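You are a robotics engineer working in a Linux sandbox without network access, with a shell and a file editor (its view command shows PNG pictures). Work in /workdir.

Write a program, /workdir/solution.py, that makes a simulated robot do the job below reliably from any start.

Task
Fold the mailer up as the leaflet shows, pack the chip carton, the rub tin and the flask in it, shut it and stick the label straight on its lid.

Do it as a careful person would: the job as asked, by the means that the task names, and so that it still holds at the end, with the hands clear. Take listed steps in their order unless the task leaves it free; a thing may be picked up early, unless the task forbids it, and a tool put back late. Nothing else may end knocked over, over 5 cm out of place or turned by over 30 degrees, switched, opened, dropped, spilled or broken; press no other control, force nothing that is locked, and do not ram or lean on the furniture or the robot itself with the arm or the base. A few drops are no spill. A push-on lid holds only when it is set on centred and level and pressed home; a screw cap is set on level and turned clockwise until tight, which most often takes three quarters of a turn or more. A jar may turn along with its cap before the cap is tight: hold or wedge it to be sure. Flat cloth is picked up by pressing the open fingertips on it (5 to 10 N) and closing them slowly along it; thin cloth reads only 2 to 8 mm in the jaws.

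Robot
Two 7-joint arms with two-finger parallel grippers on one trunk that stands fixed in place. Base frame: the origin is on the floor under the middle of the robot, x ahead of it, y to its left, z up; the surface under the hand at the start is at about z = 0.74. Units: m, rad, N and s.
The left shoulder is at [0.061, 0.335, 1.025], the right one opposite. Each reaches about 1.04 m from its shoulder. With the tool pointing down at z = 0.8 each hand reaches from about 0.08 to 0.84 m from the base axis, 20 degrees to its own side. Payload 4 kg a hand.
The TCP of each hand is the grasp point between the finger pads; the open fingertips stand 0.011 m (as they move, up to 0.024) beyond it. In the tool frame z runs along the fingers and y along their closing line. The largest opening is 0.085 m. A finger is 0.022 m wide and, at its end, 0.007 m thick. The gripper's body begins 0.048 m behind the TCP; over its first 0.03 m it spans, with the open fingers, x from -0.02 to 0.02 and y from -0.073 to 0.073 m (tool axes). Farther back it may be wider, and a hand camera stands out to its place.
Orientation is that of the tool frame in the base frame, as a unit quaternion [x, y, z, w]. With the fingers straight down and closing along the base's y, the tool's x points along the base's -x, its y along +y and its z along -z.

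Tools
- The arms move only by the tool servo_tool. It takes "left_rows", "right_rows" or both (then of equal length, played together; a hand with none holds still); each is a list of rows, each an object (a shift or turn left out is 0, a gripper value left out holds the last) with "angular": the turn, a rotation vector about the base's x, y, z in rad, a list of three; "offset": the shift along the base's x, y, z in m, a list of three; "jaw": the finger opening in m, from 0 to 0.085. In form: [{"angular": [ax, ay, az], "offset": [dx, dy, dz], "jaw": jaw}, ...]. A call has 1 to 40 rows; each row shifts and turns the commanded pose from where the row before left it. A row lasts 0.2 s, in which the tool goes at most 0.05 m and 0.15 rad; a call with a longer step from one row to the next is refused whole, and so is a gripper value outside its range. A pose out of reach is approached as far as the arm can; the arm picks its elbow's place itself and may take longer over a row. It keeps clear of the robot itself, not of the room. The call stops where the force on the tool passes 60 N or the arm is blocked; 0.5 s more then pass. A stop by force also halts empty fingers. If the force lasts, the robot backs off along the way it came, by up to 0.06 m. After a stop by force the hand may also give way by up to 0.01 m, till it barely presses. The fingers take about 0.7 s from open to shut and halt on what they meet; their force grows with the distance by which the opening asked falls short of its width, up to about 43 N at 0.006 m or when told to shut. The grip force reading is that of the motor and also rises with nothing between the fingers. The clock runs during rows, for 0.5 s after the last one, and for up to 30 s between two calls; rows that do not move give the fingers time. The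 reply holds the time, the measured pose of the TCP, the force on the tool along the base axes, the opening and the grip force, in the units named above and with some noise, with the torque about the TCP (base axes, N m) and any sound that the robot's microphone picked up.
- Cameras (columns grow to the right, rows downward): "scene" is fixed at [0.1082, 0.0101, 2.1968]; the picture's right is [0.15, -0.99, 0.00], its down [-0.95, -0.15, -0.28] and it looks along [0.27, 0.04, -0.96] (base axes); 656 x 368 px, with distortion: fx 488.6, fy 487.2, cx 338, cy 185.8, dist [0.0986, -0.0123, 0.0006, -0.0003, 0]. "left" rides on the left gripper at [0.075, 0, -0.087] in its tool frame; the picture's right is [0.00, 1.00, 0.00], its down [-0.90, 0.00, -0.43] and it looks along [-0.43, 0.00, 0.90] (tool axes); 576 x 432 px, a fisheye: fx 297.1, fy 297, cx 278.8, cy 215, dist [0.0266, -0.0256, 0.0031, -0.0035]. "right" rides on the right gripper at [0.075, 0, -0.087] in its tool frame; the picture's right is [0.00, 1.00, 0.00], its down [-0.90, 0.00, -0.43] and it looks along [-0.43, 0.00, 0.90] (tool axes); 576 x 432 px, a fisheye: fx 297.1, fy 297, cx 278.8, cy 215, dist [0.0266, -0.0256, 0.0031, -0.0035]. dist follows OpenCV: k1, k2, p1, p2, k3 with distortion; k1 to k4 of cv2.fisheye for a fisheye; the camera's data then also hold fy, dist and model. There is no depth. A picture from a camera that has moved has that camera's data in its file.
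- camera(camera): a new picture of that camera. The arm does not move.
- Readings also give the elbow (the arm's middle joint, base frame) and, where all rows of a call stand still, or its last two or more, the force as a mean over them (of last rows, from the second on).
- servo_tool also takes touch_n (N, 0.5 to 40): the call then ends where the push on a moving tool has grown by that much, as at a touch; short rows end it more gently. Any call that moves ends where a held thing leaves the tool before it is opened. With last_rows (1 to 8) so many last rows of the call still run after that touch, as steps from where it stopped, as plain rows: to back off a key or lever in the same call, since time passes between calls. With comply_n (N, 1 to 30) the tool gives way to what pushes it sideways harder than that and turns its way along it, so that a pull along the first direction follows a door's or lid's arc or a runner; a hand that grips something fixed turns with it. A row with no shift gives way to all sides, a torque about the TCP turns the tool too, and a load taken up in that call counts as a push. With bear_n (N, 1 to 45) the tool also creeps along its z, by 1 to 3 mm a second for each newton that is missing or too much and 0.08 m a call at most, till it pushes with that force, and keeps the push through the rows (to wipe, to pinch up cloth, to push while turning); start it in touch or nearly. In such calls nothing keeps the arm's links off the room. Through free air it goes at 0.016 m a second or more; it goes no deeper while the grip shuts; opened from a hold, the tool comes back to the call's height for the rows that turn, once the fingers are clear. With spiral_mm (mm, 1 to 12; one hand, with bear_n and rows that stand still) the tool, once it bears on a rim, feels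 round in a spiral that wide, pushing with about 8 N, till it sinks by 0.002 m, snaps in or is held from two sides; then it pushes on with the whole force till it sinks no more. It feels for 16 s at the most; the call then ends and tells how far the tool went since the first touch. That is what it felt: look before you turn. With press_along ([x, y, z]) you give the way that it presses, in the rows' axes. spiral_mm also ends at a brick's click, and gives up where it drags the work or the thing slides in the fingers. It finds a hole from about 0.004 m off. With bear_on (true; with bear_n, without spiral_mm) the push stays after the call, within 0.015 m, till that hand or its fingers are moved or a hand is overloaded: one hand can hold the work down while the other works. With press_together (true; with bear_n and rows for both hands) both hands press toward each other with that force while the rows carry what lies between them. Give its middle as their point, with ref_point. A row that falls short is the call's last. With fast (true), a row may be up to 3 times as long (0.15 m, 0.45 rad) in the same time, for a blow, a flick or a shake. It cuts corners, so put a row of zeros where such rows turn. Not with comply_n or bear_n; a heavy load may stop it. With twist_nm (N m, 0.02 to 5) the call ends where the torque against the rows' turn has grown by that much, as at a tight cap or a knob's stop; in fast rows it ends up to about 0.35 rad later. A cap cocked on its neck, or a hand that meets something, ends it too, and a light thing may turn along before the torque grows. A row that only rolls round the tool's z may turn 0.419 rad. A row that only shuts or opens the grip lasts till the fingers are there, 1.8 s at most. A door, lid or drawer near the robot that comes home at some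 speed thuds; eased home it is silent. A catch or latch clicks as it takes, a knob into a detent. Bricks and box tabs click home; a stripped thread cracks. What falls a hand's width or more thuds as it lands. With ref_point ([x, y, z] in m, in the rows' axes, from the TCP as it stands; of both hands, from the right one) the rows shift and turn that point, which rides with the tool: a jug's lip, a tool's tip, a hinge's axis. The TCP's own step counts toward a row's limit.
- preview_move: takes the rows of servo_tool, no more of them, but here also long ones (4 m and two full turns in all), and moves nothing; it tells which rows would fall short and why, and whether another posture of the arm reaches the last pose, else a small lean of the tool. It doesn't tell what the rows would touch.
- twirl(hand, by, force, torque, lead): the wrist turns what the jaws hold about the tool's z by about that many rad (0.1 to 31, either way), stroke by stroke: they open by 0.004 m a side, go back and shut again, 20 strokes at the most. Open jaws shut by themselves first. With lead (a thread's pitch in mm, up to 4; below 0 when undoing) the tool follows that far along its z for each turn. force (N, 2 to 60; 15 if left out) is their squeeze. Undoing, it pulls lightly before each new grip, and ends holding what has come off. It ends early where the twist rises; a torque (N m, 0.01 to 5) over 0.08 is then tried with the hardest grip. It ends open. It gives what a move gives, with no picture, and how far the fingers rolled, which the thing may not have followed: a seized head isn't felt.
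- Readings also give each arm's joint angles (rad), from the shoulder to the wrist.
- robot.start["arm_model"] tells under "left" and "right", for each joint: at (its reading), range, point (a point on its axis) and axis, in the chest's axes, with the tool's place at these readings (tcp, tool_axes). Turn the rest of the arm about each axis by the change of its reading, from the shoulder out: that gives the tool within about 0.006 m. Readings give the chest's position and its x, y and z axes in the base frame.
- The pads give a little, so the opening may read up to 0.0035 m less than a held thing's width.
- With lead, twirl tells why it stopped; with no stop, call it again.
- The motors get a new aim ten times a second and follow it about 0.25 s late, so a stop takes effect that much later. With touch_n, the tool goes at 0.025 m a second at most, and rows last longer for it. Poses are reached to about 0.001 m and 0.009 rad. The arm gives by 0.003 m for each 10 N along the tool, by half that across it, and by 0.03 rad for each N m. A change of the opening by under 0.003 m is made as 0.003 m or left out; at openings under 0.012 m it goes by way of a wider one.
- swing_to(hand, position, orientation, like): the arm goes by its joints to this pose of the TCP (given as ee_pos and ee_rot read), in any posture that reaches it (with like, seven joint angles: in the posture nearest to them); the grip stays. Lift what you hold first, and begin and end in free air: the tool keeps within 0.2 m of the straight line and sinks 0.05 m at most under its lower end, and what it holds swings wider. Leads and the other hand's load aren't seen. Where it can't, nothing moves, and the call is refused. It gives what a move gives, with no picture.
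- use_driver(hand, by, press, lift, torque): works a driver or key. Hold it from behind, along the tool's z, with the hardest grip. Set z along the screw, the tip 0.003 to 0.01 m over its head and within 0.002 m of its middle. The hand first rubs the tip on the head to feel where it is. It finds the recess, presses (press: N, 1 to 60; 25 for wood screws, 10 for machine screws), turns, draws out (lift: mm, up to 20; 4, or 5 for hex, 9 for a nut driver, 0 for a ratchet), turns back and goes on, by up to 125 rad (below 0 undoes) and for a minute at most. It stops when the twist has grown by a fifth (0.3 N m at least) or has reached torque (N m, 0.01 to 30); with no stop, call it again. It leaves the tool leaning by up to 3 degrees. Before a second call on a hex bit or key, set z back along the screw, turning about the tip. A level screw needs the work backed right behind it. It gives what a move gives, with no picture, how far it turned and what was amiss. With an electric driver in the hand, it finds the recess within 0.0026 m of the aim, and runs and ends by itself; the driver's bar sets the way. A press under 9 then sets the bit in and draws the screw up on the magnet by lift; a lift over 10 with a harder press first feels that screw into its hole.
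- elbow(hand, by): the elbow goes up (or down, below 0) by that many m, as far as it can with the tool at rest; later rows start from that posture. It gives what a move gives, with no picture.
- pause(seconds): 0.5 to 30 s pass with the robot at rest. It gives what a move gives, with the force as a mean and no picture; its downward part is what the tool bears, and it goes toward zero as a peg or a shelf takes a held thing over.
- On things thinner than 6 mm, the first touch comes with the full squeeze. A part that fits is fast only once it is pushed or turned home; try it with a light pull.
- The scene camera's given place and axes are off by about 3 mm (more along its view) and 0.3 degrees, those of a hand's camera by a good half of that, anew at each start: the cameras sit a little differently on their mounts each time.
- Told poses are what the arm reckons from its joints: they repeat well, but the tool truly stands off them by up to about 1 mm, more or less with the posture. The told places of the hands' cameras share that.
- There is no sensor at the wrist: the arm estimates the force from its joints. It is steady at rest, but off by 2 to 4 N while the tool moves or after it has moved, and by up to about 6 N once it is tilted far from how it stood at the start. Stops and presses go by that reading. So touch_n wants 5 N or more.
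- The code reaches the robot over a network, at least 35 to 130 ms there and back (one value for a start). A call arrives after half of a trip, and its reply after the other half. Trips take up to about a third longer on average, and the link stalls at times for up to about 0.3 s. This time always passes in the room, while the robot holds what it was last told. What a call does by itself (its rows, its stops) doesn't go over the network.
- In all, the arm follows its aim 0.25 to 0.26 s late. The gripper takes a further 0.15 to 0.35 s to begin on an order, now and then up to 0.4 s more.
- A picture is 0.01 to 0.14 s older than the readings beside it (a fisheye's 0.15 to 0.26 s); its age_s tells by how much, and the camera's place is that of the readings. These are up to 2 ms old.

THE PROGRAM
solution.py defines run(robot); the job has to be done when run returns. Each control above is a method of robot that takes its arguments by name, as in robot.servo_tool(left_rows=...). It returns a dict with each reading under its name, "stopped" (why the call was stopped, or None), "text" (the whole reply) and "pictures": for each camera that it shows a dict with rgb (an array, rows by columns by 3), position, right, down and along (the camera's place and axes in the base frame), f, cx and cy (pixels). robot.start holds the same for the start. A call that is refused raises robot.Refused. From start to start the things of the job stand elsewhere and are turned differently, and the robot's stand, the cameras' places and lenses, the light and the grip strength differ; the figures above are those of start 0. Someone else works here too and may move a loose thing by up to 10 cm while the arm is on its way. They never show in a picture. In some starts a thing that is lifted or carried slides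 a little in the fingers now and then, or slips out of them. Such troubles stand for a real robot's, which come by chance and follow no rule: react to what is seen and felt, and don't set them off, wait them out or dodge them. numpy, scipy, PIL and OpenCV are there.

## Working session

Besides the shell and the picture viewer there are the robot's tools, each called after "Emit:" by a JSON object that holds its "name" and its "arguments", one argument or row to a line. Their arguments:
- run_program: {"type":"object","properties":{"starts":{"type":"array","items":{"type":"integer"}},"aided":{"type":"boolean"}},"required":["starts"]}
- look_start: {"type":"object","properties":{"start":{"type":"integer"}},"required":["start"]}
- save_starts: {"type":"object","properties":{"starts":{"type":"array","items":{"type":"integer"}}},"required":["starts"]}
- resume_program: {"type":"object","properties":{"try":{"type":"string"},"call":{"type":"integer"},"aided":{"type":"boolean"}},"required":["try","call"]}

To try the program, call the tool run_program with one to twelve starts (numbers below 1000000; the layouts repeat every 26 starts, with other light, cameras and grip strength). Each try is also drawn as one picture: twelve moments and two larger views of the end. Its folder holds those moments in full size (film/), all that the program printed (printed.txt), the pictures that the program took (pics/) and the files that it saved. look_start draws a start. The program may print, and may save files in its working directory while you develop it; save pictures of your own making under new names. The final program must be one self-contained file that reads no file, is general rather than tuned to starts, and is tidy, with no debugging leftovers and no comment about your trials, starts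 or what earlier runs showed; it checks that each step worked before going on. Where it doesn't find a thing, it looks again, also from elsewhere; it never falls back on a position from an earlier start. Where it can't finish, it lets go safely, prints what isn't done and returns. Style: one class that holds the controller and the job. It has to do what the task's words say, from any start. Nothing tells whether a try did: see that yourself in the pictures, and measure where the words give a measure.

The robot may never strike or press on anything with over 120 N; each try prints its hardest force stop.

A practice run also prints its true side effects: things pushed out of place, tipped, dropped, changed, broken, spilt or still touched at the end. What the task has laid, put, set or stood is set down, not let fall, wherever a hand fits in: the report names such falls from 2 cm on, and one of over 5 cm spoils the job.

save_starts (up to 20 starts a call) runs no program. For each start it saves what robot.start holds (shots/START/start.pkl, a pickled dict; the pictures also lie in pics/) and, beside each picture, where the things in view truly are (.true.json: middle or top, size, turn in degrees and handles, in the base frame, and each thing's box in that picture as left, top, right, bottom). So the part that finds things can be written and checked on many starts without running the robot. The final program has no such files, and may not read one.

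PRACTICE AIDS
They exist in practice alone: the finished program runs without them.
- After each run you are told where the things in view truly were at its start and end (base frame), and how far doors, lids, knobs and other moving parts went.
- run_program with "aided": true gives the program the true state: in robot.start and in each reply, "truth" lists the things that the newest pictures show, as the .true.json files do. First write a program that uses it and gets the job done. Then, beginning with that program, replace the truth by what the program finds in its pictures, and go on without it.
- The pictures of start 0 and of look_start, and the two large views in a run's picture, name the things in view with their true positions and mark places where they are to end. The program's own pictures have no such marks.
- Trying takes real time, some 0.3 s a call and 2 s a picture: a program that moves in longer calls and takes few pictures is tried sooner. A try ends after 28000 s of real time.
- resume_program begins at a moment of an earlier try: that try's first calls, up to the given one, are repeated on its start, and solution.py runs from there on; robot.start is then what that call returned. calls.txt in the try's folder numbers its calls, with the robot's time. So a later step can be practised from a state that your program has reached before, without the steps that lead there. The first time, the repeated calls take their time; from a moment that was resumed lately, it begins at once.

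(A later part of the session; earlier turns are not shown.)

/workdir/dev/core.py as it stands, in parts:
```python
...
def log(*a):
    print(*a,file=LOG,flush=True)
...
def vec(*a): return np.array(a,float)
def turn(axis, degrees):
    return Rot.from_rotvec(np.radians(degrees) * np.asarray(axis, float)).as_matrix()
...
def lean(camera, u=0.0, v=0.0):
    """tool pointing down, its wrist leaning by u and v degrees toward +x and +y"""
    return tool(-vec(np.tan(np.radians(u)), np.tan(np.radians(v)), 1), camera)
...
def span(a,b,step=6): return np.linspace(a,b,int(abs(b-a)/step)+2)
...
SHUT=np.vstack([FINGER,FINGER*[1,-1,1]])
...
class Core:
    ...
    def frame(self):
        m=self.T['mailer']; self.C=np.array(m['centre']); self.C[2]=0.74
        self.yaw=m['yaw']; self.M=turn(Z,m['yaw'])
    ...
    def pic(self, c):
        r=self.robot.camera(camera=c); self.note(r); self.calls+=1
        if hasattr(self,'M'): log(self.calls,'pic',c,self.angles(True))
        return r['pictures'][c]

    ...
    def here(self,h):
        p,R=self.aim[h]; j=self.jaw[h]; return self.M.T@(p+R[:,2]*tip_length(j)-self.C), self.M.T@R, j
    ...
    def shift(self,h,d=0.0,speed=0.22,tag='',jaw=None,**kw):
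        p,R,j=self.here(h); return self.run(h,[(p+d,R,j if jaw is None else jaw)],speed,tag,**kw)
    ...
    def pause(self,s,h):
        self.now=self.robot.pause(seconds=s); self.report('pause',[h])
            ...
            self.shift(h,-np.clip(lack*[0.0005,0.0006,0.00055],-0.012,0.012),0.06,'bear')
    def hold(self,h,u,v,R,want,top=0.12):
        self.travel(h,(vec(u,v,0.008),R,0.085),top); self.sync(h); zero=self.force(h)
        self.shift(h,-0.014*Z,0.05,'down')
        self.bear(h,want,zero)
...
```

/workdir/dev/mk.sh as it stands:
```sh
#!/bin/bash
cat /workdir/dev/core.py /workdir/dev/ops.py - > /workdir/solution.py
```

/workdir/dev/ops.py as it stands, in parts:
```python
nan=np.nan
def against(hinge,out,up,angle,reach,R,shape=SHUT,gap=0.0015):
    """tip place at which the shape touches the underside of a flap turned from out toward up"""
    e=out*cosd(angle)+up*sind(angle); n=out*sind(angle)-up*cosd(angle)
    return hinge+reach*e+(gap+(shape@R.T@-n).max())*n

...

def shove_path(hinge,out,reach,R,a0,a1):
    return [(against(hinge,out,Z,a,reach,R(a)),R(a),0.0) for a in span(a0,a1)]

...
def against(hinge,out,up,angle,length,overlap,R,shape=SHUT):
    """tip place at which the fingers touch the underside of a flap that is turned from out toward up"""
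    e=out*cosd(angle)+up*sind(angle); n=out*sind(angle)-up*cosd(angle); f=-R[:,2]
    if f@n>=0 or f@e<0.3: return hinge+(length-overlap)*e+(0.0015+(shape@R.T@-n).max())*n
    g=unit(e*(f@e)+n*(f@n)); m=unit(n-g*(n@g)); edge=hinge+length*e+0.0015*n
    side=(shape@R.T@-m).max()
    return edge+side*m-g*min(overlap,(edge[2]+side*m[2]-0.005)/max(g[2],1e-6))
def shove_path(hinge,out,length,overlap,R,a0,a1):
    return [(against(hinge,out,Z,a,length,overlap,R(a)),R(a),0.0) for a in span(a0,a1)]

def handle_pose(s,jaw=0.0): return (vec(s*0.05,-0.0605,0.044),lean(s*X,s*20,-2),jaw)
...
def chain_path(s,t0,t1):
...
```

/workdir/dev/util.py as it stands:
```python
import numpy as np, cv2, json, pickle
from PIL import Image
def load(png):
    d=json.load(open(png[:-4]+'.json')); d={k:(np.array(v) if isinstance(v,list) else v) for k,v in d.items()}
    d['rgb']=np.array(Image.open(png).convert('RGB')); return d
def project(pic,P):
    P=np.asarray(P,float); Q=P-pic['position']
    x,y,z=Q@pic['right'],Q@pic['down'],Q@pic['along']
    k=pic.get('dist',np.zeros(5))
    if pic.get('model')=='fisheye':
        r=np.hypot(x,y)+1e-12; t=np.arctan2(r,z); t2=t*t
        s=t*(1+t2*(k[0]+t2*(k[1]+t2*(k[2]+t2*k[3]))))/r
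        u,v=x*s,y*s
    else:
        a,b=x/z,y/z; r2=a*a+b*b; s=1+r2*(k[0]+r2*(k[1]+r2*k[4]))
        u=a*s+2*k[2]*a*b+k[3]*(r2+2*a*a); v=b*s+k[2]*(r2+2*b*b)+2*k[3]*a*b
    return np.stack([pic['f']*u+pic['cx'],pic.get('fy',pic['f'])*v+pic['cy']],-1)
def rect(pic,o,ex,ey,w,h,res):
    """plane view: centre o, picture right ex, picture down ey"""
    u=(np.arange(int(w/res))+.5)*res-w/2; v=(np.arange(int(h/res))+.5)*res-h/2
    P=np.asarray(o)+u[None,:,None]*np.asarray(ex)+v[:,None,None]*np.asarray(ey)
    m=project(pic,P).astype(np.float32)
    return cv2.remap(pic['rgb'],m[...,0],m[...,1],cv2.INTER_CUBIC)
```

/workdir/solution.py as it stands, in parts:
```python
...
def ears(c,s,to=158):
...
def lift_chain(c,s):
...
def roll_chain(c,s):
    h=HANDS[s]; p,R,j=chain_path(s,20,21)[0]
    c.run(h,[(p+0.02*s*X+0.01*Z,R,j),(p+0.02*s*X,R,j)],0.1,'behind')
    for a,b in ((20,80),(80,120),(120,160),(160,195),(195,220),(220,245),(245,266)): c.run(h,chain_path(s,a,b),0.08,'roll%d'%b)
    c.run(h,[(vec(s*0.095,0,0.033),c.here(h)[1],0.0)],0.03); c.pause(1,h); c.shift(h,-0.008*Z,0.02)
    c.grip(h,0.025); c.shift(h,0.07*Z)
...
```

View /workdir/runs/032_start17/film.png

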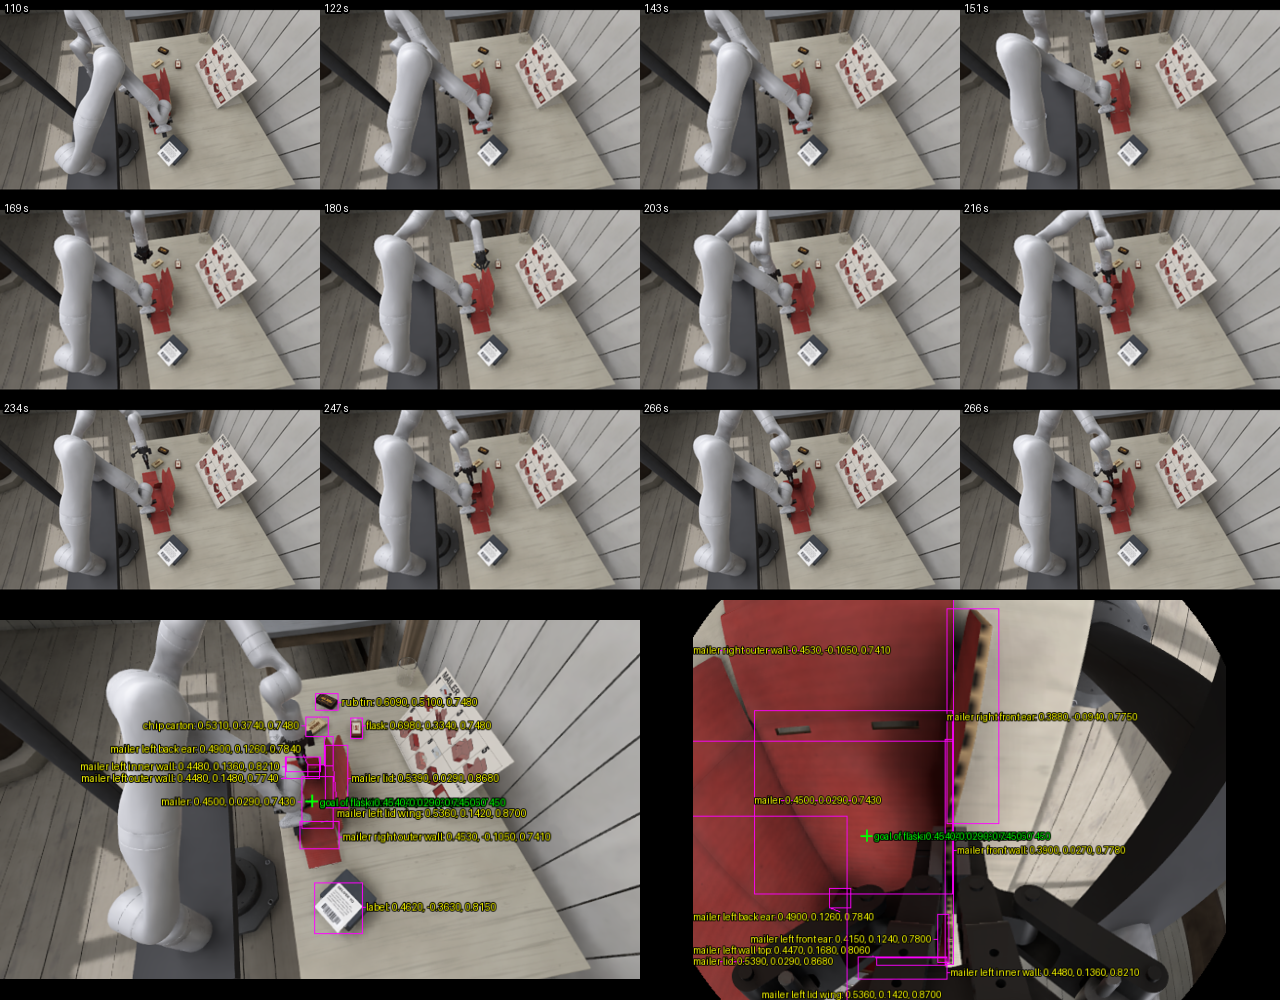

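```bash
cd /workdir; sed -i 's/def hold(self,h,u,v,R,want,top=0.12):/def hold(self,h,u,v,R,want,top=0.12,jaw=0.085):/; s/self.travel(h,(vec(u,v,0.008),R,0.085),top); self.sync/self.travel(h,(vec(u,v,0.008),R,jaw),top); self.sync/' dev/core.py
dev/mk.sh <<'E'
def run(robot):
    c=Core(robot); c.pic('scene'); c.frame()
    c.hold('right',0.06,-0.005,lean(-Y,18,-5),vec(0,0,32),jaw=0.0)
    ears(c,-1); c.pic('scene'); c.frame(); c.shift('left',0.07*Z); lift_chain(c,-1); c.pic('scene'); c.frame()
    roll_chain(c,-1); c.pic('left'); c.pic('scene')
E
tail -5 runs/031_start17/solution.py 2>/dev/null; ls runs/031_start17; tail -8 runs/028_start17/log.txt
```

```text
    for i in range(3): c.pause(10,'left'); log(c.T['back wall']['now'],c.T['front wall']['now'])
    c.travel('left',(vec(-0.22,-0.02,0.16),lean(-X),0.0),0.12)
    handle(c,1)
    for i in range(3): c.pause(4,'left'); log(c.T['back wall']['now'],c.T['front wall']['now'])
    ears(c,-1); c.shift('left',0.08*Z); c.pic('left'); lift_chain(c,-1); roll_chain(c,-1); c.pic('left'); c.pic('scene')
calls.txt
film
film.png
log.txt
pics
printed.txt
solution.py
   q 1.5,0.6,0.5,2.3,1.3,-0.0,-0.9 sw-14
38 100s shove l(22,-8,38) e(2,-1,11) F(-4,-9,21) r(195,3,4) e(-1,4,14) F(-1,-2,30) o86  | bw=84 fw=142 lfe=-8 rfe=-8 M(1,9,0) y-2 t0
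39 106s pause l(22,-6,34) e(2,1,6) F(-2,-4,12) r(195,3,4) e(-1,4,14) F(-1,-3,30) o86  | fw=147 lfe=-25 rfe=-25 M(1,9,0) y-2 t0
40 109s back l(21,-87,56) e(1,-0,1) F(0,2,-0) r(195,3,4) e(-1,4,14) F(-1,-3,31) o86  | fw=86 lfe=-10 rfe=-10 M(1,9,1) y-2 t0
41 110s  l(21,-87,116) e(0,0,1) F(-0,0,-2) r(195,3,4) e(-1,4,14) F(-1,-3,30) o86  | M(1,9,1) y-2 t0
42 111s unhold r(195,3,55) e(0,0,1) F(-2,-1,0) o85  | M(1,9,0) y-2 t0
43 pic left bw=84 fw=85 lbe=-4? lfe=-10 rbe=-12 rfe=-10 M(1,9,0) y-2 t0
44 pic scene bw=84 fw=85 lbe=-4? lfe=-10 rbe=-12 rfe=-10 M(1,9,0) y-2 t0
```

Emit:
{"name": "resume_program", "arguments": {
  "try": "028_start17",
  "call": 41,
  "aided": true
}}

```text
start 17: the program ran to its end; ended at 202 s after 38 calls; force stops 0; side effects: wm box is still touched; picture: runs/033_start17/film.png
truly, at the start (base frame, m): mailer middle [0.435, 0.029, 0.741], turned -86.0 degrees; chip carton middle [0.531, 0.374, 0.748], turned 33.0 degrees; mailer inside top [0.439, 0.03, 0.743], turned -86.0 degrees; rub tin middle [0.609, 0.51, 0.748], turned 135.0 degrees; flask middle [0.698, 0.334, 0.748], turned 78.0 degrees; label middle [0.462, -0.363, 0.815], turned -58.0 degrees; mailer left inner wall middle [0.419, 0.24, 0.741], turned to 0.0 degrees (shut 90.0, open 0.0); mailer left wall top middle [0.421, 0.202, 0.741], turned to 0.0 degrees (shut 90.0, open 0.0); mailer left outer wall middle [0.424, 0.163, 0.741], turned to -0.0 degrees (shut 90.0, open 0.0); mailer left back ear middle [0.518, 0.158, 0.741], turned to 0.0 degrees (shut 90.0, open 0.0); mailer right outer wall middle [0.445, -0.104, 0.741], turned to -0.0 degrees (shut 90.0, open 0.0); mailer right wall top middle [0.448, -0.143, 0.741], turned to 0.0 degrees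 (shut 90.0, open 0.0); mailer right inner wall middle [0.451, -0.181, 0.741], turned to 0.0 degrees (shut 90.0, open 0.0); mailer right back ear middle [0.537, -0.085, 0.741], turned to 0.0 degrees (shut 90.0, open 0.0); mailer left front ear middle [0.333, 0.143, 0.741], turned to -0.0 degrees (shut 90.0, open 0.0); mailer right front ear middle [0.351, -0.099, 0.741], turned to -0.0 degrees (shut 90.0, open 0.0)
truly, at the end (base frame, m): mailer middle [0.469, 0.02, 0.741], turned -102.0 degrees; chip carton middle [0.531, 0.374, 0.748], turned 33.0 degrees; mailer inside top [0.473, 0.019, 0.743], turned -102.0 degrees; rub tin middle [0.609, 0.51, 0.748], turned 135.0 degrees; flask middle [0.698, 0.334, 0.748], turned 78.0 degrees; label middle [0.462, -0.363, 0.815], turned -58.0 degrees; mailer right outer wall middle [0.442, -0.112, 0.742], turned to 0.5 degrees (shut 90.0, open 0.0); mailer right front ear middle [0.378, -0.085, 0.775], turned to -9.9 degrees (shut 90.0, open 0.0); mailer left lid wing middle [0.568, 0.115, 0.869], turned to -0.5 degrees (shut 90.0, open 0.0); mailer front wall middle [0.407, 0.032, 0.776], turned to 82.3 degrees (shut 90.0, open 0.0); mailer left back ear middle [0.527, 0.11, 0.779], turned to 78.4 degrees (shut 90.0, open 0.0); mailer right back ear middle [0.513, -0.113, 0.774], turned to -12.1 degrees (shut 90.0, open 0.0); mailer back wall middle [0.532, 0.007, 0.777], turned to 81.1 degrees (shut 90.0, open 0.0); mailer left front ear middle [0.432, 0.151, 0.776], turned to 3.4 degrees (shut 90.0, open 0.0); mailer right wall top middle [0.434, -0.15, 0.742], turned to -0.5 degrees (shut 90.0, open 0.0); mailer lid middle [0.546, 0.004, 0.869], turned to 0.7 degrees (shut 90.0, open 0.0)
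truly, parts that move: mailer left inner wall turns from 90 (shut) to 0 (open) degrees: 0 at the start, 0 to 16 on the way, 2.2 at the end; mailer left wall top turns from 90 (shut) to 0 (open) degrees: 0 at the start, 0 to 35.3 on the way, 24 at the end; mailer left outer wall turns from 90 (shut) to 0 (open) degrees: -0 at the start, -0 to 2.8 on the way, 0.1 at the end; mailer left back ear turns from 90 (shut) to 0 (open) degrees: 0 at the start, -3.6 to 149.2 on the way, 78.4 at the end; mailer right outer wall turns from 90 (shut) to 0 (open) degrees: -0 at the start, -0 to 0.7 on the way, 0.5 at the end; mailer right wall top turns from 90 (shut) to 0 (open) degrees: 0 at the start, -0.6 to 0 on the way, -0.5 at the end; mailer right inner wall turns from 90 (shut) to 0 (open) degrees: 0 at the start, 0 to 0.5 on the way, 0.4 at the end; mailer right back ear turns from 90 (shut) to 0 (open) degrees: 0 at the start, -12.2 to 0 on the way, -12.1 at the end
```

```bash
cd /workdir; dev/L
```

```text
/workdir/runs/033_start17
1 pic scene bw=84 fw=85 lfe=-10 rbe=-12 rfe=-10
2 120s travel r(60,-6,8) e(0,-1,-0) F(-1,-1,2)  | 
   q 0.2,0.8,-0.4,2.0,0.1,0.2,2.6 sw16
3 121s down r(61,-5,3) e(1,1,9) F(2,-4,20)  | 
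4 122s bear r(61,-5,3) e(-1,3,16) F(3,-5,33)  | 
5 123s bear r(61,-5,3) e(-2,6,17) F(1,-2,34)  | 
6 129s travel l(-181,103,51) e(0,0,1) F(-1,2,3)  | bw=79 lbe=-4
   q -0.5,1.0,-0.5,1.6,-0.5,0.8,-1.0 sw23
7 135s back ear l(-62,33,30) e(0,0,0) F(-2,0,0)  | lbe=149
8 139s pause l(-62,34,31) e(0,0,1) F(-1,0,1)  | bw=76
9 142s ease l(-117,25,31) e(0,0,1) F(-1,2,1)  | lbe=86
10 144s  l(-117,25,101) e(0,-0,1) F(-0,3,2)  | 
11 152s travel l(-126,-98,36) e(1,1,0) F(-0,1,1)  | 
   q -0.1,0.7,-0.9,2.3,1.3,0.6,1.3 sw32
12 157s front ear l(-62,-29,36) e(1,1,0) F(-3,0,-1) r(68,1,3) e(4,11,17) F(10,4,33)  | fw=106 lfe=0 M(11,20,0) y-12 t0
13 162s pause l(-62,-29,36) e(0,1,0) F(-3,-0,-1)  | M(11,19,0) y-12 t0
14 165s ease l(-120,-23,36) e(0,1,0) F(1,1,-2)  | fw=94 lfe=4 M(11,20,0) y-12 t0
15 pic scene bw=76 fw=94 lbe=86 lfe=4 rbe=-12 rfe=-10 M(11,20,0) y-12 t0
16 166s  l(-119,-68,106) e(1,1,0) F(0,1,-1)  | fw=86
17 168s travel l(-257,2,6) e(1,2,0) F(-1,-1,0)  | 
   q -0.5,1.0,-1.0,1.9,1.2,0.9,2.2 sw48
18 169s press l(-252,2,1) e(-5,2,2) F(-8,0,4)  | 
19 172s prise l(-241,1,31) e(-3,1,1) F(-6,3,0)  | liw=14 lwt=14
20 174s prise l(-222,1,60) e(1,1,0) F(-2,2,-2)  | fw=82 liw=16 low=3 lwt=35
21 176s prise l(-192,1,96) e(0,1,1) F(-2,1,-0)  | liw=2 lwt=12
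22 178s off l(-255,1,58) e(0,1,0) F(0,2,0)  | 
23 pic scene bw=76 fw=82 lbe=86? lfe=3? liw=2 low=3? lwt=12 rbe=-12 rfe=-10
24 180s behind l(-265,1,9) e(0,1,0) F(-0,2,4) o12  | low=0
25 183s roll80 l(-166,1,89) e(1,1,1) F(-1,1,-0) o20  | lwt=24
26 186s roll120 l(-112,1,89) e(0,1,1) F(-2,-0,-1) o36  | 
27 188s roll160 l(-102,1,80) e(0,1,1) F(-3,-0,0) o43  | 
28 190s roll195 l(-90,1,68) e(0,1,1) F(-1,1,0) o31  | 
29 192s roll220 l(-84,1,53) e(0,1,0) F(0,0,0) o34  | 
30 194s roll245 l(-87,2,37) e(-0,2,0) F(-0,1,-0) o28 r(58,-7,3) e(-0,11,17) F(6,5,32)  | 
31 196s roll266 l(-93,1,33) e(1,1,0) F(1,1,-1) o13  | lbe=88
32 197s  l(-94,1,33) e(1,1,0) F(0,0,-1)  | lbe=91
33 199s pause l(-94,1,33) e(1,1,0) F(0,0,-1)  | 
34 200s  l(-93,-2,27) e(1,-2,2) F(-0,-5,4)  | bw=81
35 201s grip l(-94,-2,27) e(1,-2,2) F(0,0,0) o25  | lbe=78 M(-1,-0,0) y-1 t0
36 202s  l(-95,1,96) e(0,1,1) F(-0,1,-2) o25  | M(-1,-0,0) y-1 t0
37 pic left bw=81 fw=82 lbe=78 lfe=3 liw=2? lwt=24? rbe=-12 rfe=-10 M(-1,-0,0) y-1 t0
38 pic scene bw=81 fw=82 lbe=78 lfe=3 liw=2? lwt=24? rbe=-12 rfe=-10 M(-1,-0,0) y-1 t0
```

```bash
cd /workdir; ls runs/032_start17/pics | tail -30; ls runs/032_start17/film; cat dev/tiles.py; tail -22 runs/032_start17/calls.txt | cut -c1-200
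```

```text
104_scene.json
104_scene.png
105_left.json
105_left.png
122_left.json
122_left.png
123_scene.json
123_scene.png
00_110s.png
01_122s.png
02_143s.png
03_151s.png
04_169s.png
05_180s.png
06_203s.png
07_216s.png
08_234s.png
09_247s.png
10_266s.png
11_266s.png
import sys; sys.path.insert(0,'dev')
from util import *
half=[(0,-0.1293),(0.096,-0.1293),(0.125,-0.125),(0.149,-0.112),(0.149,-0.0603),(0.2445,-0.053),(0.2445,0.053),(0.149,0.0603),(0.149,0.112),(0.125,0.125),(0.088,0.13),(0.127,0.153),(0.148,0.181),(0.148,0.216),(0.085,0.24),(0.083,0.29),(0.06,0.3085),(0,0.3085)]
out=np.array(half+[(-u,v) for u,v in half[::-1]])
tiles=[]; res=0.005
for s in range(26):
    pic=load(f'shots/{s}/pics/000_scene.png')
    im=rect(pic,[0.6,0,0.74],[0,-1,0],[-1,0,0],1.56,1.0,res).copy()
    px=lambda P:np.c_[(0.78-P[:,1])/res,(1.1-P[:,0])/res].round().astype(np.int32)
    T={}
    for c in ['scene','left','right']:
        for t in json.load(open(f'shots/{s}/pics/000_{c}.true.json'))['things']: T[t['name']]=t
    def put(t,P,col):
        a=np.radians(t['yaw']); M=np.array([[np.cos(a),-np.sin(a)],[np.sin(a),np.cos(a)]]); cv2.polylines(im,[px(P@M.T+t['centre'][:2])],True,col,1)
    put(T['mailer'],out,(255,255,0))
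    for n in ('chip carton','rub tin','flask','label'):
        if n in T: put(T[n],np.array([[1,1],[1,-1],[-1,-1],[-1,1]])*np.array(T[n]['size'][:2])/2,(0,255,255))
    cv2.circle(im,tuple(int(v) for v in px(np.array([[0.45,0]]))[0]),2,(0,255,0),-1)
    cv2.putText(im,str(s),(4,16),0,0.6,(255,0,255),2); tiles.append(im)
tiles+=[0*tiles[0]]*4
Image.fromarray(np.vstack([np.hstack(tiles[i:i+5]) for i in range(0,30,5)])).save('pics/tiles.png')
71 228.1 s servo_tool
72 229.9 s servo_tool
73 232.1 s servo_tool
74 234.3 s servo_tool
75 234.5 s camera
76 234.6 s camera
77 236.3 s servo_tool
78 239.7 s servo_tool
79 241.9 s servo_tool
80 244.6 s servo_tool
81 247.2 s servo_tool
82 250.0 s servo_tool
83 251.9 s servo_tool
84 253.5 s servo_tool
85 254.3 s servo_tool
86 255.9 s pause
87 257.5 s servo_tool
88 264.0 s servo_tool
89 265.1 s servo_tool
90 265.9 s servo_tool
91 266.0 s camera
92 266.1 s camera
```

```bash
cd /workdir; dev/mk.sh <<'E'
def run(robot):
    c=Core(robot); c.pic('scene'); c.pic('left'); c.C=vec(0.45,0.029,0.74); c.yaw=-89; c.M=turn(Z,-89); c.jaw['right']=0
    s=-1;h='left'; p,R,j=chain_path(s,20,21)[0]
    c.run(h,[(p+0.02*s*X+0.01*Z,R,j),(p+0.02*s*X,R,j)],0.1,'behind')
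    for a,b in ((20,140),(140,175),(175,195),(195,210),(210,235)):
        c.run(h,chain_path(s,a,b),0.08,'roll%d'%b); c.pause(1,h); c.pic('left'); c.pic('right')
    for n in ('left back ear','left inner wall','left wall top','back wall'): log(c.T[n])
E
```

```text
(no output)
```

Emit:
{"name": "resume_program", "arguments": {
  "try": "031_start17",
  "call": 74,
  "aided": true
}}

```text
start 17: the program ran to its end; ended at 259 s after 23 calls; force stops 0; side effects: wm box front is still touched; wm box left side is still touched; wm box left inner is still touched; picture: runs/034_start17/film.png
truly, at the start (base frame, m): mailer middle [0.435, 0.029, 0.741], turned -86.0 degrees; chip carton middle [0.531, 0.374, 0.748], turned 33.0 degrees; mailer inside top [0.439, 0.03, 0.743], turned -86.0 degrees; rub tin middle [0.609, 0.51, 0.748], turned 135.0 degrees; flask middle [0.698, 0.334, 0.748], turned 78.0 degrees; label middle [0.462, -0.363, 0.815], turned -58.0 degrees; mailer left inner wall middle [0.419, 0.24, 0.741], turned to 0.0 degrees (shut 90.0, open 0.0); mailer left wall top middle [0.421, 0.202, 0.741], turned to 0.0 degrees (shut 90.0, open 0.0); mailer left outer wall middle [0.424, 0.163, 0.741], turned to -0.0 degrees (shut 90.0, open 0.0); mailer left back ear middle [0.518, 0.158, 0.741], turned to 0.0 degrees (shut 90.0, open 0.0); mailer right outer wall middle [0.445, -0.104, 0.741], turned to -0.0 degrees (shut 90.0, open 0.0); mailer right wall top middle [0.448, -0.143, 0.741], turned to 0.0 degrees (shut 90.0, open 0.0); mailer right inner wall middle [0.451, -0.181, 0.741], turned to 0.0 degrees (shut 90.0, open 0.0); mailer right back ear middle [0.537, -0.085, 0.741], turned to 0.0 degrees (shut 90.0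, open 0.0); mailer left front ear middle [0.333, 0.143, 0.741], turned to -0.0 degrees (shut 90.0, open 0.0); mailer right front ear middle [0.351, -0.099, 0.741], turned to -0.0 degrees (shut 90.0, open 0.0)
truly, at the end (base frame, m): mailer middle [0.449, 0.028, 0.742], turned -89.0 degrees; chip carton middle [0.531, 0.374, 0.748], turned 33.0 degrees; mailer inside top [0.453, 0.028, 0.743], turned -89.0 degrees; rub tin middle [0.609, 0.51, 0.748], turned 135.0 degrees; flask middle [0.698, 0.334, 0.748], turned 78.0 degrees; label middle [0.462, -0.363, 0.815], turned -58.0 degrees; mailer left wall top middle [0.448, 0.125, 0.815], turned to 51.8 degrees (shut 90.0, open 0.0); mailer left inner wall middle [0.448, 0.106, 0.786], turned to 100.9 degrees (shut 90.0, open 0.0); mailer left outer wall middle [0.448, 0.127, 0.777], turned to 89.0 degrees (shut 90.0, open 0.0); mailer left front ear middle [0.414, 0.123, 0.776], turned to 89.5 degrees (shut 90.0, open 0.0); mailer left back ear middle [0.488, 0.124, 0.78], turned to 89.3 degrees (shut 90.0, open 0.0); mailer front wall middle [0.389, 0.027, 0.777], turned to 88.1 degrees (shut 90.0, open 0.0); mailer right front ear middle [0.386, -0.094, 0.776], turned to -9.8 degrees (shut 90.0, open 0.0); mailer left lid wing middle [0.532, 0.143, 0.867], turned to 1.3 degrees (shut 90.0, open 0.0); mailer back wall middle [0.516, 0.029, 0.776], turned to 78.1 degrees (shut 90.0, open 0.0); mailer right outer wall middle [0.451, -0.106, 0.742], turned to 0.2 degrees (shut 90.0, open 0.0)
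truly, parts that move: mailer left inner wall turns from 90 (shut) to 0 (open) degrees: 0 at the start, 0 to 100.9 on the way, 100.9 at the end; mailer left wall top turns from 90 (shut) to 0 (open) degrees: 0 at the start, 0 to 70.1 on the way, 51.8 at the end; mailer left outer wall turns from 90 (shut) to 0 (open) degrees: -0 at the start, -0 to 90.4 on the way, 89 at the end; mailer left back ear turns from 90 (shut) to 0 (open) degrees: 0 at the start, 0 to 99.5 on the way, 89.3 at the end; mailer right outer wall turns from 90 (shut) to 0 (open) degrees: -0 at the start, -0 to 0.2 on the way, 0.2 at the end; mailer right wall top turns from 90 (shut) to 0 (open) degrees: 0 at the start, -0.5 to 0 on the way, -0.5 at the end; mailer right inner wall turns from 90 (shut) to 0 (open) degrees: 0 at the start, 0 to 0 on the way, 0 at the end; mailer right back ear turns from 90 (shut) to 0 (open) degrees: 0 at the start, -12.1 to 0 on the way, -12.1 at the end
```

```bash
cd /workdir; dev/L; cat > dev/mont.py <<'E'
import sys,glob,numpy as np
from PIL import Image
d=sorted(glob.glob('/workdir/runs/*'))[-1] if len(sys.argv)<4 else glob.glob('/workdir/runs/%s*'%sys.argv[3])[0]
fs=[f for f in sorted(glob.glob(d+'/pics/*.png'),key=lambda f:int(f.split('/')[-1].split('_')[0])) if any(k in f.split('/')[-1] for k in sys.argv[1].split(','))][-int(sys.argv[2]):]
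ims=[np.array(Image.open(f).convert('RGB')) for f in fs]; H=max(i.shape[0] for i in ims); W=max(i.shape[1] for i in ims); n=min(len(ims),3 if len(ims)!=4 else 2)
out=np.zeros((H*((len(ims)+n-1)//n),W*n,3),np.uint8)
for k,i in enumerate(ims): out[k//n*H:k//n*H+i.shape[0],k%n*W:k%n*W+i.shape[1]]=i
Image.fromarray(out).save('/workdir/pics/m.png'); print([f.split('/')[-1] for f in fs])
E
python dev/mont.py left 4
```

```text
/workdir/runs/034_start17
1 pic scene bw=76 fw=88 lfe=88 liw=3 low=8 lwt=12 rbe=-12 rfe=-10
2 pic left bw=76 fw=88 lfe=88 liw=3 low=8 lwt=12 rbe=-12 rfe=-10
3 236s behind l(-265,-0,9) e(0,-0,0) F(-1,2,3) o12  | 
4 242s roll140 l(-107,1,87) e(0,1,2) F(-3,1,2) o40  | lbe=92 lfe=90 liw=12 low=90 lwt=29
5 243s pause l(-106,1,87) e(0,1,2) F(-3,1,2) o40  | 
6 pic left bw=76 fw=88 lbe=92 lfe=90 liw=12 low=90 lwt=29 rbe=-12? rfe=-10
7 pic right bw=76 fw=88 lbe=92 lfe=90 liw=12 low=90 lwt=29 rbe=-12? rfe=-10
8 245s roll175 l(-96,1,77) e(1,1,3) F(-2,2,4) o39  | lbe=96 liw=13 lwt=60
9 247s pause l(-96,1,77) e(1,1,2) F(-2,2,4) o38  | lwt=61
10 pic left bw=77 fw=88 lbe=96 lfe=90 liw=13 low=90 lwt=61 rbe=-12? rfe=-10
11 pic right bw=77 fw=88 lbe=96 lfe=90 liw=13 low=90 lwt=61 rbe=-12? rfe=-10
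12 249s roll195 l(-89,1,72) e(2,1,4) F(-1,1,8) o32  | lbe=99 liw=22 lwt=70
13 250s pause l(-89,1,72) e(2,1,4) F(-1,1,8) o32 g2  | 
14 pic left bw=77 fw=88 lbe=99 lfe=90 liw=22 low=90 lwt=70 rbe=-12? rfe=-10
15 pic right bw=77 fw=88 lbe=100 lfe=90 liw=22 low=90 lwt=70 rbe=-12? rfe=-10
16 253s roll210 l(-83,2,67) e(1,2,8) F(-4,0,16) o38 g8  | liw=31 lwt=68
17 254s pause l(-84,2,67) e(1,2,8) F(-4,0,16) o38 g8  | liw=34
18 pic left bw=78 fw=88 lbe=98 lfe=90 liw=34 low=90 lwt=67 rbe=-12? rfe=-10
19 pic right bw=78 fw=88 lbe=98 lfe=90 liw=35 low=90 lwt=67 rbe=-12? rfe=-10
20 257s roll235 l(-84,3,54) e(1,3,11) F(-5,-0,22) o40 g18  | lbe=91 liw=94 lwt=54
21 258s pause l(-85,3,53) e(0,3,10) F(-6,1,21) o40 g17  | lbe=89 liw=100 low=89 lwt=52
22 pic left bw=78 fw=88 lbe=89 lfe=90 liw=101 low=89 lwt=52 rbe=-12? rfe=-10
23 pic right bw=78 fw=88 lbe=89 lfe=90 liw=101 low=89 lwt=52 rbe=-12? rfe=-10
{'name': 'mailer left back ear', 'centre': [0.488, 0.124, 0.78], 'handles': [[0.467, 0.124, 0.781]], 'moves': 'turns', 'axis': [0.21, 0.0, 0.98], 'pivot': [0.515, 0.124, 0.777], 'now': 89.3, 'shut_open': [90.0, 0.0]}
{'name': 'mailer left inner wall', 'centre': [0.448, 0.106, 0.786], 'handles': [[0.448, 0.093, 0.762]], 'moves': 'turns', 'axis': [1.0, 0.01, 0.0], 'pivot': [0.448, 0.122, 0.817], 'now': 100.8, 'shut_open': [90.0, 0.0]}
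{'name': 'mailer left wall top', 'centre': [0.448, 0.125, 0.815], 'moves': 'turns', 'axis': [1.0, 0.01, 0.0], 'pivot': [0.448, 0.128, 0.812], 'now': 51.8, 'shut_open': [90.0, 0.0]}
{'name': 'mailer back wall', 'centre': [0.516, 0.029, 0.776], 'moves': 'turns', 'axis': [0.01, -1.0, 0.0], 'pivot': [0.508, 0.029, 0.742], 'now': 78.1, 'shut_open': [90.0, 0.0]}
['115_left.png', '119_left.png', '123_left.png', '127_left.png']
```

View /workdir/pics/m.png

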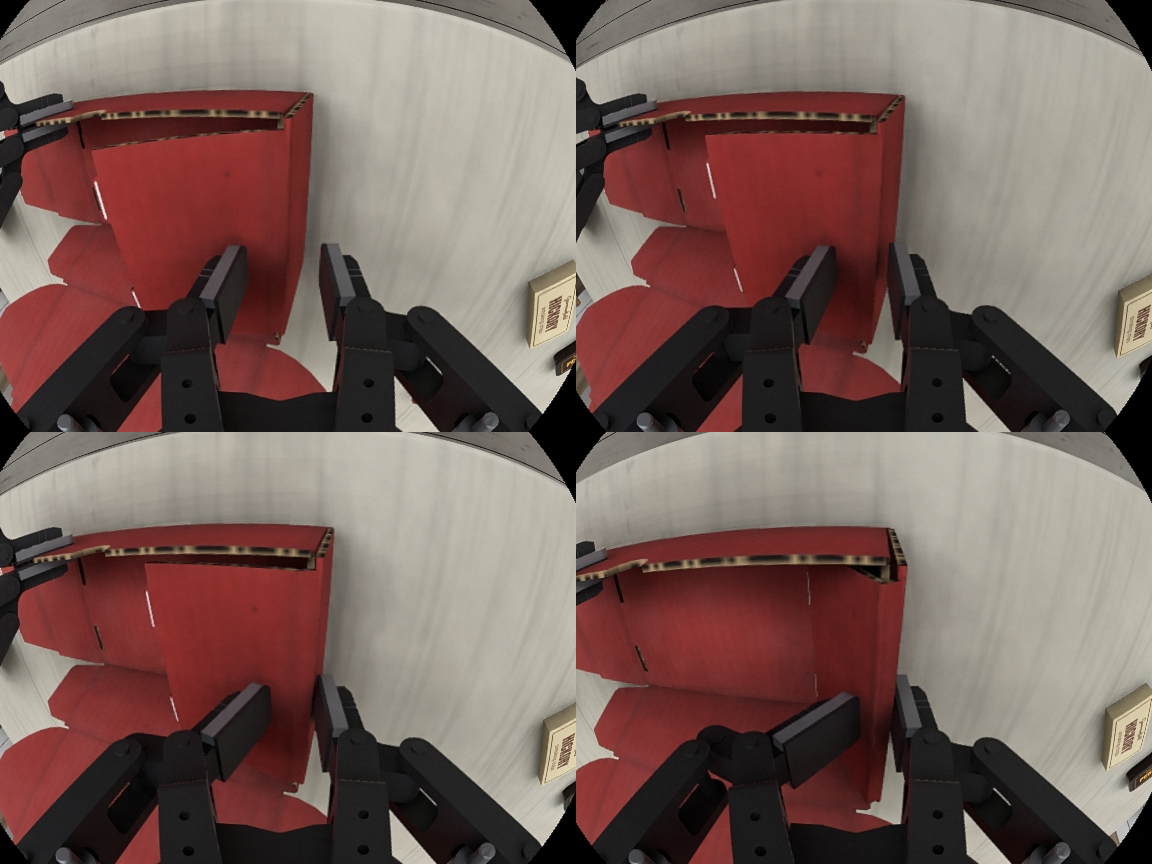

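```bash
cd /workdir; cut -c1-220 runs/028_start17/log.txt; cat runs/028_start17/calls.txt | tr '\n' ';' | cut -c1-1500
```

```text
1 3s travel r(29,35,8) e(-1,-0,-0) F(-1,-1,-0) o85  | 
   q 0.4,1.0,-0.4,1.3,0.2,1.1,2.4 sw20
2 4s down r(29,35,4) e(-0,0,10) F(2,-6,19) o86  | 
3 4s bear r(30,35,4) e(-1,6,17) F(1,1,27) o86  | 
4 5s bear r(30,35,4) e(-2,7,19) F(0,2,31) o86  | 
5 9s travel l(-26,-142,6) e(-1,0,0) F(0,1,-1) r(30,35,4) e(-2,7,19) F(0,2,31) o86  | 
   q 0.8,0.6,-0.2,2.1,0.4,0.4,0.2 sw6
6 11s press l(-25,-135,-1) e(0,-2,-0) F(1,-3,-0) r(30,35,4) e(-2,7,19) F(0,2,31) o86  | 
7 11s press l(-25,-135,-1) e(-0,-5,-0) F(2,-10,0) r(30,35,4) e(-2,7,19) F(0,2,31) o86  | 
8 12s press l(-25,-135,-1) e(-0,-6,-0) F(1,-10,1) r(30,35,4) e(-2,7,19) F(0,2,31) o86  | 
9 15s prise l(-27,-119,42) e(-2,-8,-1) F(-1,-13,2) r(30,36,3) e(-2,8,19) F(-0,3,30) o86  | fw=38
10 17s off l(-25,-144,31) e(0,-0,-0) F(-1,2,-1) r(30,36,3) e(-2,8,19) F(-0,3,30) o86  | fw=16
11 22s shove l(-15,-54,65) e(0,-0,5) F(-2,-3,9) r(31,38,4) e(-1,10,19) F(3,5,29) o87  | fw=96 M(-1,6,0) y-1 t0
12 25s back l(-16,-116,36) e(-1,-6,4) F(-3,-9,11) r(31,38,4) e(-1,10,19) F(3,5,29) o87  | fw=38 M(-1,6,0) y-1 t0
13 29s travel l(-162,92,6) e(-0,-0,-0) F(1,0,-0) r(31,32,3) e(-1,10,19) F(3,5,29) o87  | fw=42
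   q 0.3,0.8,0.1,1.7,-0.2,0.6,-0.1 sw-3
14 31s press l(-157,93,1) e(-4,1,1) F(-6,-0,2) r(31,32,3) e(-1,10,19) F(3,5,29) o87  | 
15 32s press l(-156,93,1) e(-4,1,1) F(-7,-0,2) r(31,32,3) e(-1,10,19) F(3,5,29) o87  | 
16 34s prise l(-143,93,36) e(-4,1,2) F(-9,0,2) r(31,32,3) e(-1,10,19) F(3,5,29) o87  | lbe=41
17 37s off l(-165,92,25) e(0,0,0) F(1,1,-2) r(31,32,3) e(-1,10,19) F(3,4,30) o87  | lbe=17
18 39s travel l(-145,88,51) e(1,0,0) F(-1,1,1) o30 r(31,32,3) e(-1,10,19) F(3,5,29) o87  | 
   q -0.1,1.1,-0.2,1.2,-0.4,1.4,0.3 sw10
19 42s grab l(-99,88,31) e(-1,0,0) F(-4,1,-0) o30 r(31,32,3) e(-1,10,19) F(3,5,29) o87  | lbe=55
20 43s pinch l(-110,88,23) e(-0,0,-0) F(-2,1,1) o3 r(31,32,3) e(-1,10,19) F(3,4,30) o87  | 
   resumed after: stopped in row 3 (right hand): the held thing left the tool;
22 44s unhold r(31,33,52) e(1,1,-1) F(-1,-1,-1) o85 in row 3 (right hand): the held thing left the tool | 
23 52s travel r(195,2,7) e(-0,2,-1) F(-0,-0,1) o85  | 
   q 0.7,0.8,0.6,2.0,-1.0,0.7,-0.9 sw-23
24 53s down r(194,2,4) e(-0,0,11) F(1,-6,26) o86  | 
25 54s bear r(194,2,4) e(-1,2,16) F(0,-7,37) o86  | 
26 55s bear r(194,2,4) e(-1,3,15) F(0,-3,32) o86  | 
27 60s stroke l(-120,42,26) e(1,-0,1) F(-1,3,7) o3 r(194,2,4) e(-1,4,15) F(0,-3,32) o86  | bw=125 lbe=0
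28 63s pause l(-120,42,26) e(1,-0,1) F(-0,3,7) o3 r(194,2,4) e(-1,4,15) F(0,-3,32) o86  | 
29 66s back l(-120,71,29) e(1,-0,1) F(0,2,6) o3 r(194,2,4) e(-1,4,15) F(0,-3,32) o86  | bw=64
30 68s grip l(-121,71,29) e(0,-0,1) F(-1,2,3) o30 r(194,2,4) e(-1,4,15) F(0,-3,32) o86  | bw=62 lbe=10
31 69s up l(-182,85,59) e(1,0,1) F(-2,2,2) o30 r(194,2,4) e(-1,4,15) F(-1,-2,31) o86  | 
32 73s behind l(9,157,51) e(-1,0,0) F(0,2,-0) r(194,2,4) e(-1,3,15) F(-1,-2,31) o86  | 
33 77s shove l(9,15,41) e(-2,10,14) F(-6,10,19) r(194,2,4) e(-1,3,15) F(-1,-2,31) o86  | bw=141 rbe=-7
34 83s pause l(9,10,34) e(-1,5,6) F(-3,6,8) r(194,2,4) e(-1,3,15) F(-1,-2,31) o86  | bw=149 lbe=-31 rbe=-29
35 87s back l(10,82,59) e(0,-0,1) F(-1,0,-0) r(194,2,4) e(-1,3,15) F(-1,-3,31) o86  | bw=91 lbe=-4 rbe=-12
36 91s away l(-238,-99,111) e(1,1,1) F(-1,-0,-2) r(194,2,4) e(-1,3,15) F(-1,-3,31) o86  | bw=85
37 95s travel l(20,-130,32) e(0,0,0) F(1,1,2) r(194,2,4) e(-1,3,14) F(-1,-3,31) o86  | 
   q 1.5,0.6,0.5,2.3,1.3,-0.0,-0.9 sw-14
38 100s shove l(22,-8,38) e(2,-1,11) F(-4,-9,21) r(195,3,4) e(-1,4,14) F(-1,-2,30) o86  | bw=84 fw=142 lfe=-8 rfe=-8 M(1,9,0) y-2 t0
39 106s pause l(22,-6,34) e(2,1,6) F(-2,-4,12) r(195,3,4) e(-1,4,14) F(-1,-3,30) o86  | fw=147 lfe=-25 rfe=-25 M(1,9,0) y-2 t0
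40 109s back l(21,-87,56) e(1,-0,1) F(0,2,-0) r(195,3,4) e(-1,4,14) F(-1,-3,31) o86  | fw=86 lfe=-10 rfe=-10 M(1,9,1) y-2 t0
41 110s  l(21,-87,116) e(0,0,1) F(-0,0,-2) r(195,3,4) e(-1,4,14) F(-1,-3,30) o86  | M(1,9,1) y-2 t0
42 111s unhold r(195,3,55) e(0,0,1) F(-2,-1,0) o85  | M(1,9,0) y-2 t0
43 pic left bw=84 fw=85 lbe=-4? lfe=-10 rbe=-12 rfe=-10 M(1,9,0) y-2 t0
44 pic scene bw=84 fw=85 lbe=-4? lfe=-10 rbe=-12 rfe=-10 M(1,9,0) y-2 t0
1 2.6 s servo_tool;2 3.7 s servo_tool;3 4.5 s servo_tool;4 5.3 s servo_tool;5 9.2 s servo_tool;6 10.6 s servo_tool;7 11.4 s servo_tool;8 12.2 s servo_tool;9 15.2 s servo_tool;10 17.4 s servo_tool;11 22.1 s servo_tool;12 25.1 s servo_tool;13 29.3 s servo_tool;14 30.7 s servo_tool;15 31.5 s servo_tool;16 34.5 s servo_tool;17 36.7 s servo_tool;18 39.0 s servo_tool;19 41.6 s servo_tool;20 42.8 s servo_tool;21 44.1 s servo_tool;22 52.1 s servo_tool;23 53.1 s servo_tool;24 53.9 s servo_tool;25 54.8 s servo_tool;26 60.4 s servo_tool;27 63.0 s pause;28 66.2 s servo_tool;29 67.6 s servo_tool;30 69.4 s servo_tool;31 72.8 s servo_tool;32 77.4 s servo_tool;33 83.0 s pause;34 87.4 s servo_tool;35 91.2 s servo_tool;36 95.1 s servo_tool;37 99.9 s servo_tool;38 105.6 s pause;39 109.2 s servo_tool;40 110.2 s servo_tool;41 111.4 s servo_tool;42 111.5 s camera;43 111.7 s camera;
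```

```bash
cd /workdir; python - <<'E'
s=open('dev/ops.py').read()
s=s.replace('''def against(hinge,out,up,angle,reach,R,shape=SHUT,gap=0.0015):''','''def onface(hinge,out,up,angle,reach,R,shape=SHUT,gap=0.0015):''')
s=s.replace('''def shove_path(hinge,out,reach,R,a0,a1):
    return [(against(hinge,out,Z,a,reach,R(a)),R(a),0.0) for a in span(a0,a1)]''','''def shove_path(hinge,out,reach,R,a0,a1):
    return [(onface(hinge,out,Z,a,reach,R(a)),R(a),0.0) for a in span(a0,a1)]''')
s=s.replace('''def shove_path(hinge,out,length,overlap,R,a0,a1):
    return [(against(hinge,out,Z,a,length,overlap,R(a)),R(a),0.0) for a in span(a0,a1)]
''','')
open('dev/ops.py','w').write(s)
E
dev/mk.sh <<'E'
def run(robot):
    c=Core(robot); c.pic('scene'); c.frame(); c.jaw['right']=0.085; h='left'
    hinge=vec(0.01,0.059,0.0015)
    R=lambda a: lean(X,*np.interp(a,[90,135],[1,0])*vec(-30,25))
    for a in (162,166,170,174,178):
        c.run(h,shove_path(hinge,Y,0.06,R,a-1,a),0.03,'shove%d'%a); c.pause(2,h); c.pic('left')
    c.pause(3,h); c.pic('scene')
    c.run(h,shove_path(hinge,Y,0.06,R,170,85),0.08,'back')
    p,R,j=c.here(h)
    c.run(h,[(p+0.03*Y,R,j),(p+0.03*Y-0.22*X,R,j),(vec(-0.24,-0.1,0.11),lean(X),j)],tag='away'); c.pic('scene'); c.pause(5,h); c.pic('scene')
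E
```

```text
(no output)
```

Emit:
{"name": "resume_program", "arguments": {
  "try": "028_start17",
  "call": 33,
  "aided": true
}}

```text
start 17: the program ran to its end; ended at 120 s after 23 calls; force stops 0; side effects: wm box right inner is still touched; picture: runs/035_start17/film.png
truly, at the start (base frame, m): mailer middle [0.435, 0.029, 0.741], turned -86.0 degrees; chip carton middle [0.531, 0.374, 0.748], turned 33.0 degrees; mailer inside top [0.439, 0.03, 0.743], turned -86.0 degrees; rub tin middle [0.609, 0.51, 0.748], turned 135.0 degrees; flask middle [0.698, 0.334, 0.748], turned 78.0 degrees; label middle [0.462, -0.363, 0.815], turned -58.0 degrees; mailer left inner wall middle [0.419, 0.24, 0.741], turned to 0.0 degrees (shut 90.0, open 0.0); mailer left wall top middle [0.421, 0.202, 0.741], turned to 0.0 degrees (shut 90.0, open 0.0); mailer left outer wall middle [0.424, 0.163, 0.741], turned to -0.0 degrees (shut 90.0, open 0.0); mailer left back ear middle [0.518, 0.158, 0.741], turned to 0.0 degrees (shut 90.0, open 0.0); mailer right outer wall middle [0.445, -0.104, 0.741], turned to -0.0 degrees (shut 90.0, open 0.0); mailer right wall top middle [0.448, -0.143, 0.741], turned to 0.0 degrees (shut 90.0, open 0.0); mailer right inner wall middle [0.451, -0.181, 0.741], turned to 0.0 degrees (shut 90.0, open 0.0); mailer right back ear middle [0.537, -0.085, 0.741], turned to 0.0 degrees (shut 90.0, open 0.0); mailer left front ear middle [0.333, 0.143, 0.741], turned to -0.0 degrees (shut 90.0, open 0.0); mailer right front ear middle [0.351, -0.099, 0.741], turned to -0.0 degrees (shut 90.0, open 0.0)
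truly, at the end (base frame, m): mailer middle [0.44, 0.029, 0.742], turned -87.0 degrees; chip carton middle [0.531, 0.374, 0.748], turned 33.0 degrees; mailer inside top [0.444, 0.029, 0.743], turned -87.0 degrees; rub tin middle [0.609, 0.51, 0.748], turned 135.0 degrees; flask middle [0.698, 0.334, 0.748], turned 78.0 degrees; label middle [0.462, -0.363, 0.815], turned -58.0 degrees; mailer right inner wall middle [0.453, -0.182, 0.741], turned to 0.9 degrees (shut 90.0, open 0.0); mailer right wall top middle [0.45, -0.143, 0.741], turned to -0.8 degrees (shut 90.0, open 0.0); mailer right outer wall middle [0.448, -0.105, 0.741], turned to -0.0 degrees (shut 90.0, open 0.0); mailer right back ear middle [0.517, -0.08, 0.779], turned to -45.2 degrees (shut 90.0, open 0.0); mailer right front ear middle [0.363, -0.097, 0.764], turned to 0.0 degrees (shut 90.0, open 0.0); mailer right lid wing middle [0.478, -0.082, 0.867], turned to 0.1 degrees (shut 90.0, open 0.0); mailer left inner wall middle [0.427, 0.24, 0.743], turned to 1.2 degrees (shut 90.0, open 0.0); mailer left wall top middle [0.429, 0.202, 0.742], turned to 1.2 degrees (shut 90.0, open 0.0); mailer left lid wing middle [0.464, 0.144, 0.867], turned to 1.1 degrees (shut 90.0, open 0.0); label feeder middle [0.492, -0.344, 0.777], turned -58.0 degrees
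truly, parts that move: mailer left inner wall turns from 90 (shut) to 0 (open) degrees: 0 at the start, 0 to 1.2 on the way, 1.2 at the end; mailer left wall top turns from 90 (shut) to 0 (open) degrees: 0 at the start, -0.1 to 1.2 on the way, 1.2 at the end; mailer left outer wall turns from 90 (shut) to 0 (open) degrees: -0 at the start, -0 to 0.6 on the way, 0.6 at the end; mailer left back ear turns from 90 (shut) to 0 (open) degrees: 0 at the start, -78.8 to 55.4 on the way, -45.2 at the end; mailer right outer wall turns from 90 (shut) to 0 (open) degrees: -0 at the start, -1 to 0.3 on the way, -0 at the end; mailer right wall top turns from 90 (shut) to 0 (open) degrees: 0 at the start, -0.8 to 0 on the way, -0.8 at the end; mailer right inner wall turns from 90 (shut) to 0 (open) degrees: 0 at the start, -0.1 to 1 on the way, 0.9 at the end; mailer right back ear turns from 90 (shut) to 0 (open) degrees: 0 at the start, -78.8 to 0.2 on the way, -45.2 at the end
```

```bash
cd /workdir; dev/L
```

```text
/workdir/runs/035_start17
1 pic scene bw=149 fw=42 lbe=-31 rbe=-29
2 85s shove162 l(8,10,31) e(-2,6,8) F(-9,11,20) r(194,3,4) e(0,0,0) F(-1,-2,31) o86  | bw=152 lbe=-38 rbe=-37
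3 87s pause l(9,5,24) e(-1,2,1) F(-5,8,7)  | bw=160 lbe=-67 rbe=-67
4 pic left bw=160 fw=42 lbe=-68 rbe=-68
5 88s shove166 l(9,4,22) e(-1,2,3) F(-7,7,12)  | bw=162 lbe=-74 rbe=-74
6 91s pause l(9,4,22) e(-1,2,3) F(-7,7,12)  | lbe=-76 rbe=-76
7 pic left bw=162 fw=42 lbe=-76 rbe=-76
8 92s shove170 l(9,4,21) e(-1,3,6) F(-8,7,19)  | 
9 95s pause l(9,4,21) e(-1,3,6) F(-8,7,19)  | lbe=-79 rbe=-79
10 pic left bw=163 fw=42 lbe=-79 rbe=-79
11 96s shove174 l(9,3,20) e(-1,3,10) F(-10,5,26)  | 
12 98s pause l(9,3,20) e(-1,3,10) F(-10,5,26)  | 
13 pic left bw=163 fw=42 lbe=-79 rbe=-79
14 100s shove178 l(9,3,20) e(-1,4,15) F(-11,5,32)  | 
15 102s pause l(9,3,20) e(-1,4,15) F(-11,5,34)  | 
16 pic left bw=164 fw=42 lbe=-79 rbe=-79
17 106s pause l(9,3,20) e(-1,4,15) F(-11,5,32)  | M(0,0,0) y1 t0
18 pic scene bw=164 fw=42 lbe=-79 rbe=-79 M(0,0,0) y1 t0
19 111s back l(12,72,54) e(2,-5,-6) F(-1,1,0)  | bw=102 lbe=-45 rbe=-45 M(0,0,1) y1 t0
20 114s away l(-239,-104,104) e(1,-4,-6) F(-1,2,-2)  | 
21 pic scene bw=102 fw=42 lbe=-45? rbe=-45
22 120s pause l(-239,-104,104) e(1,-4,-6) F(-1,1,-2)  | 
23 pic scene bw=102 fw=42 lbe=-45? rbe=-45
```

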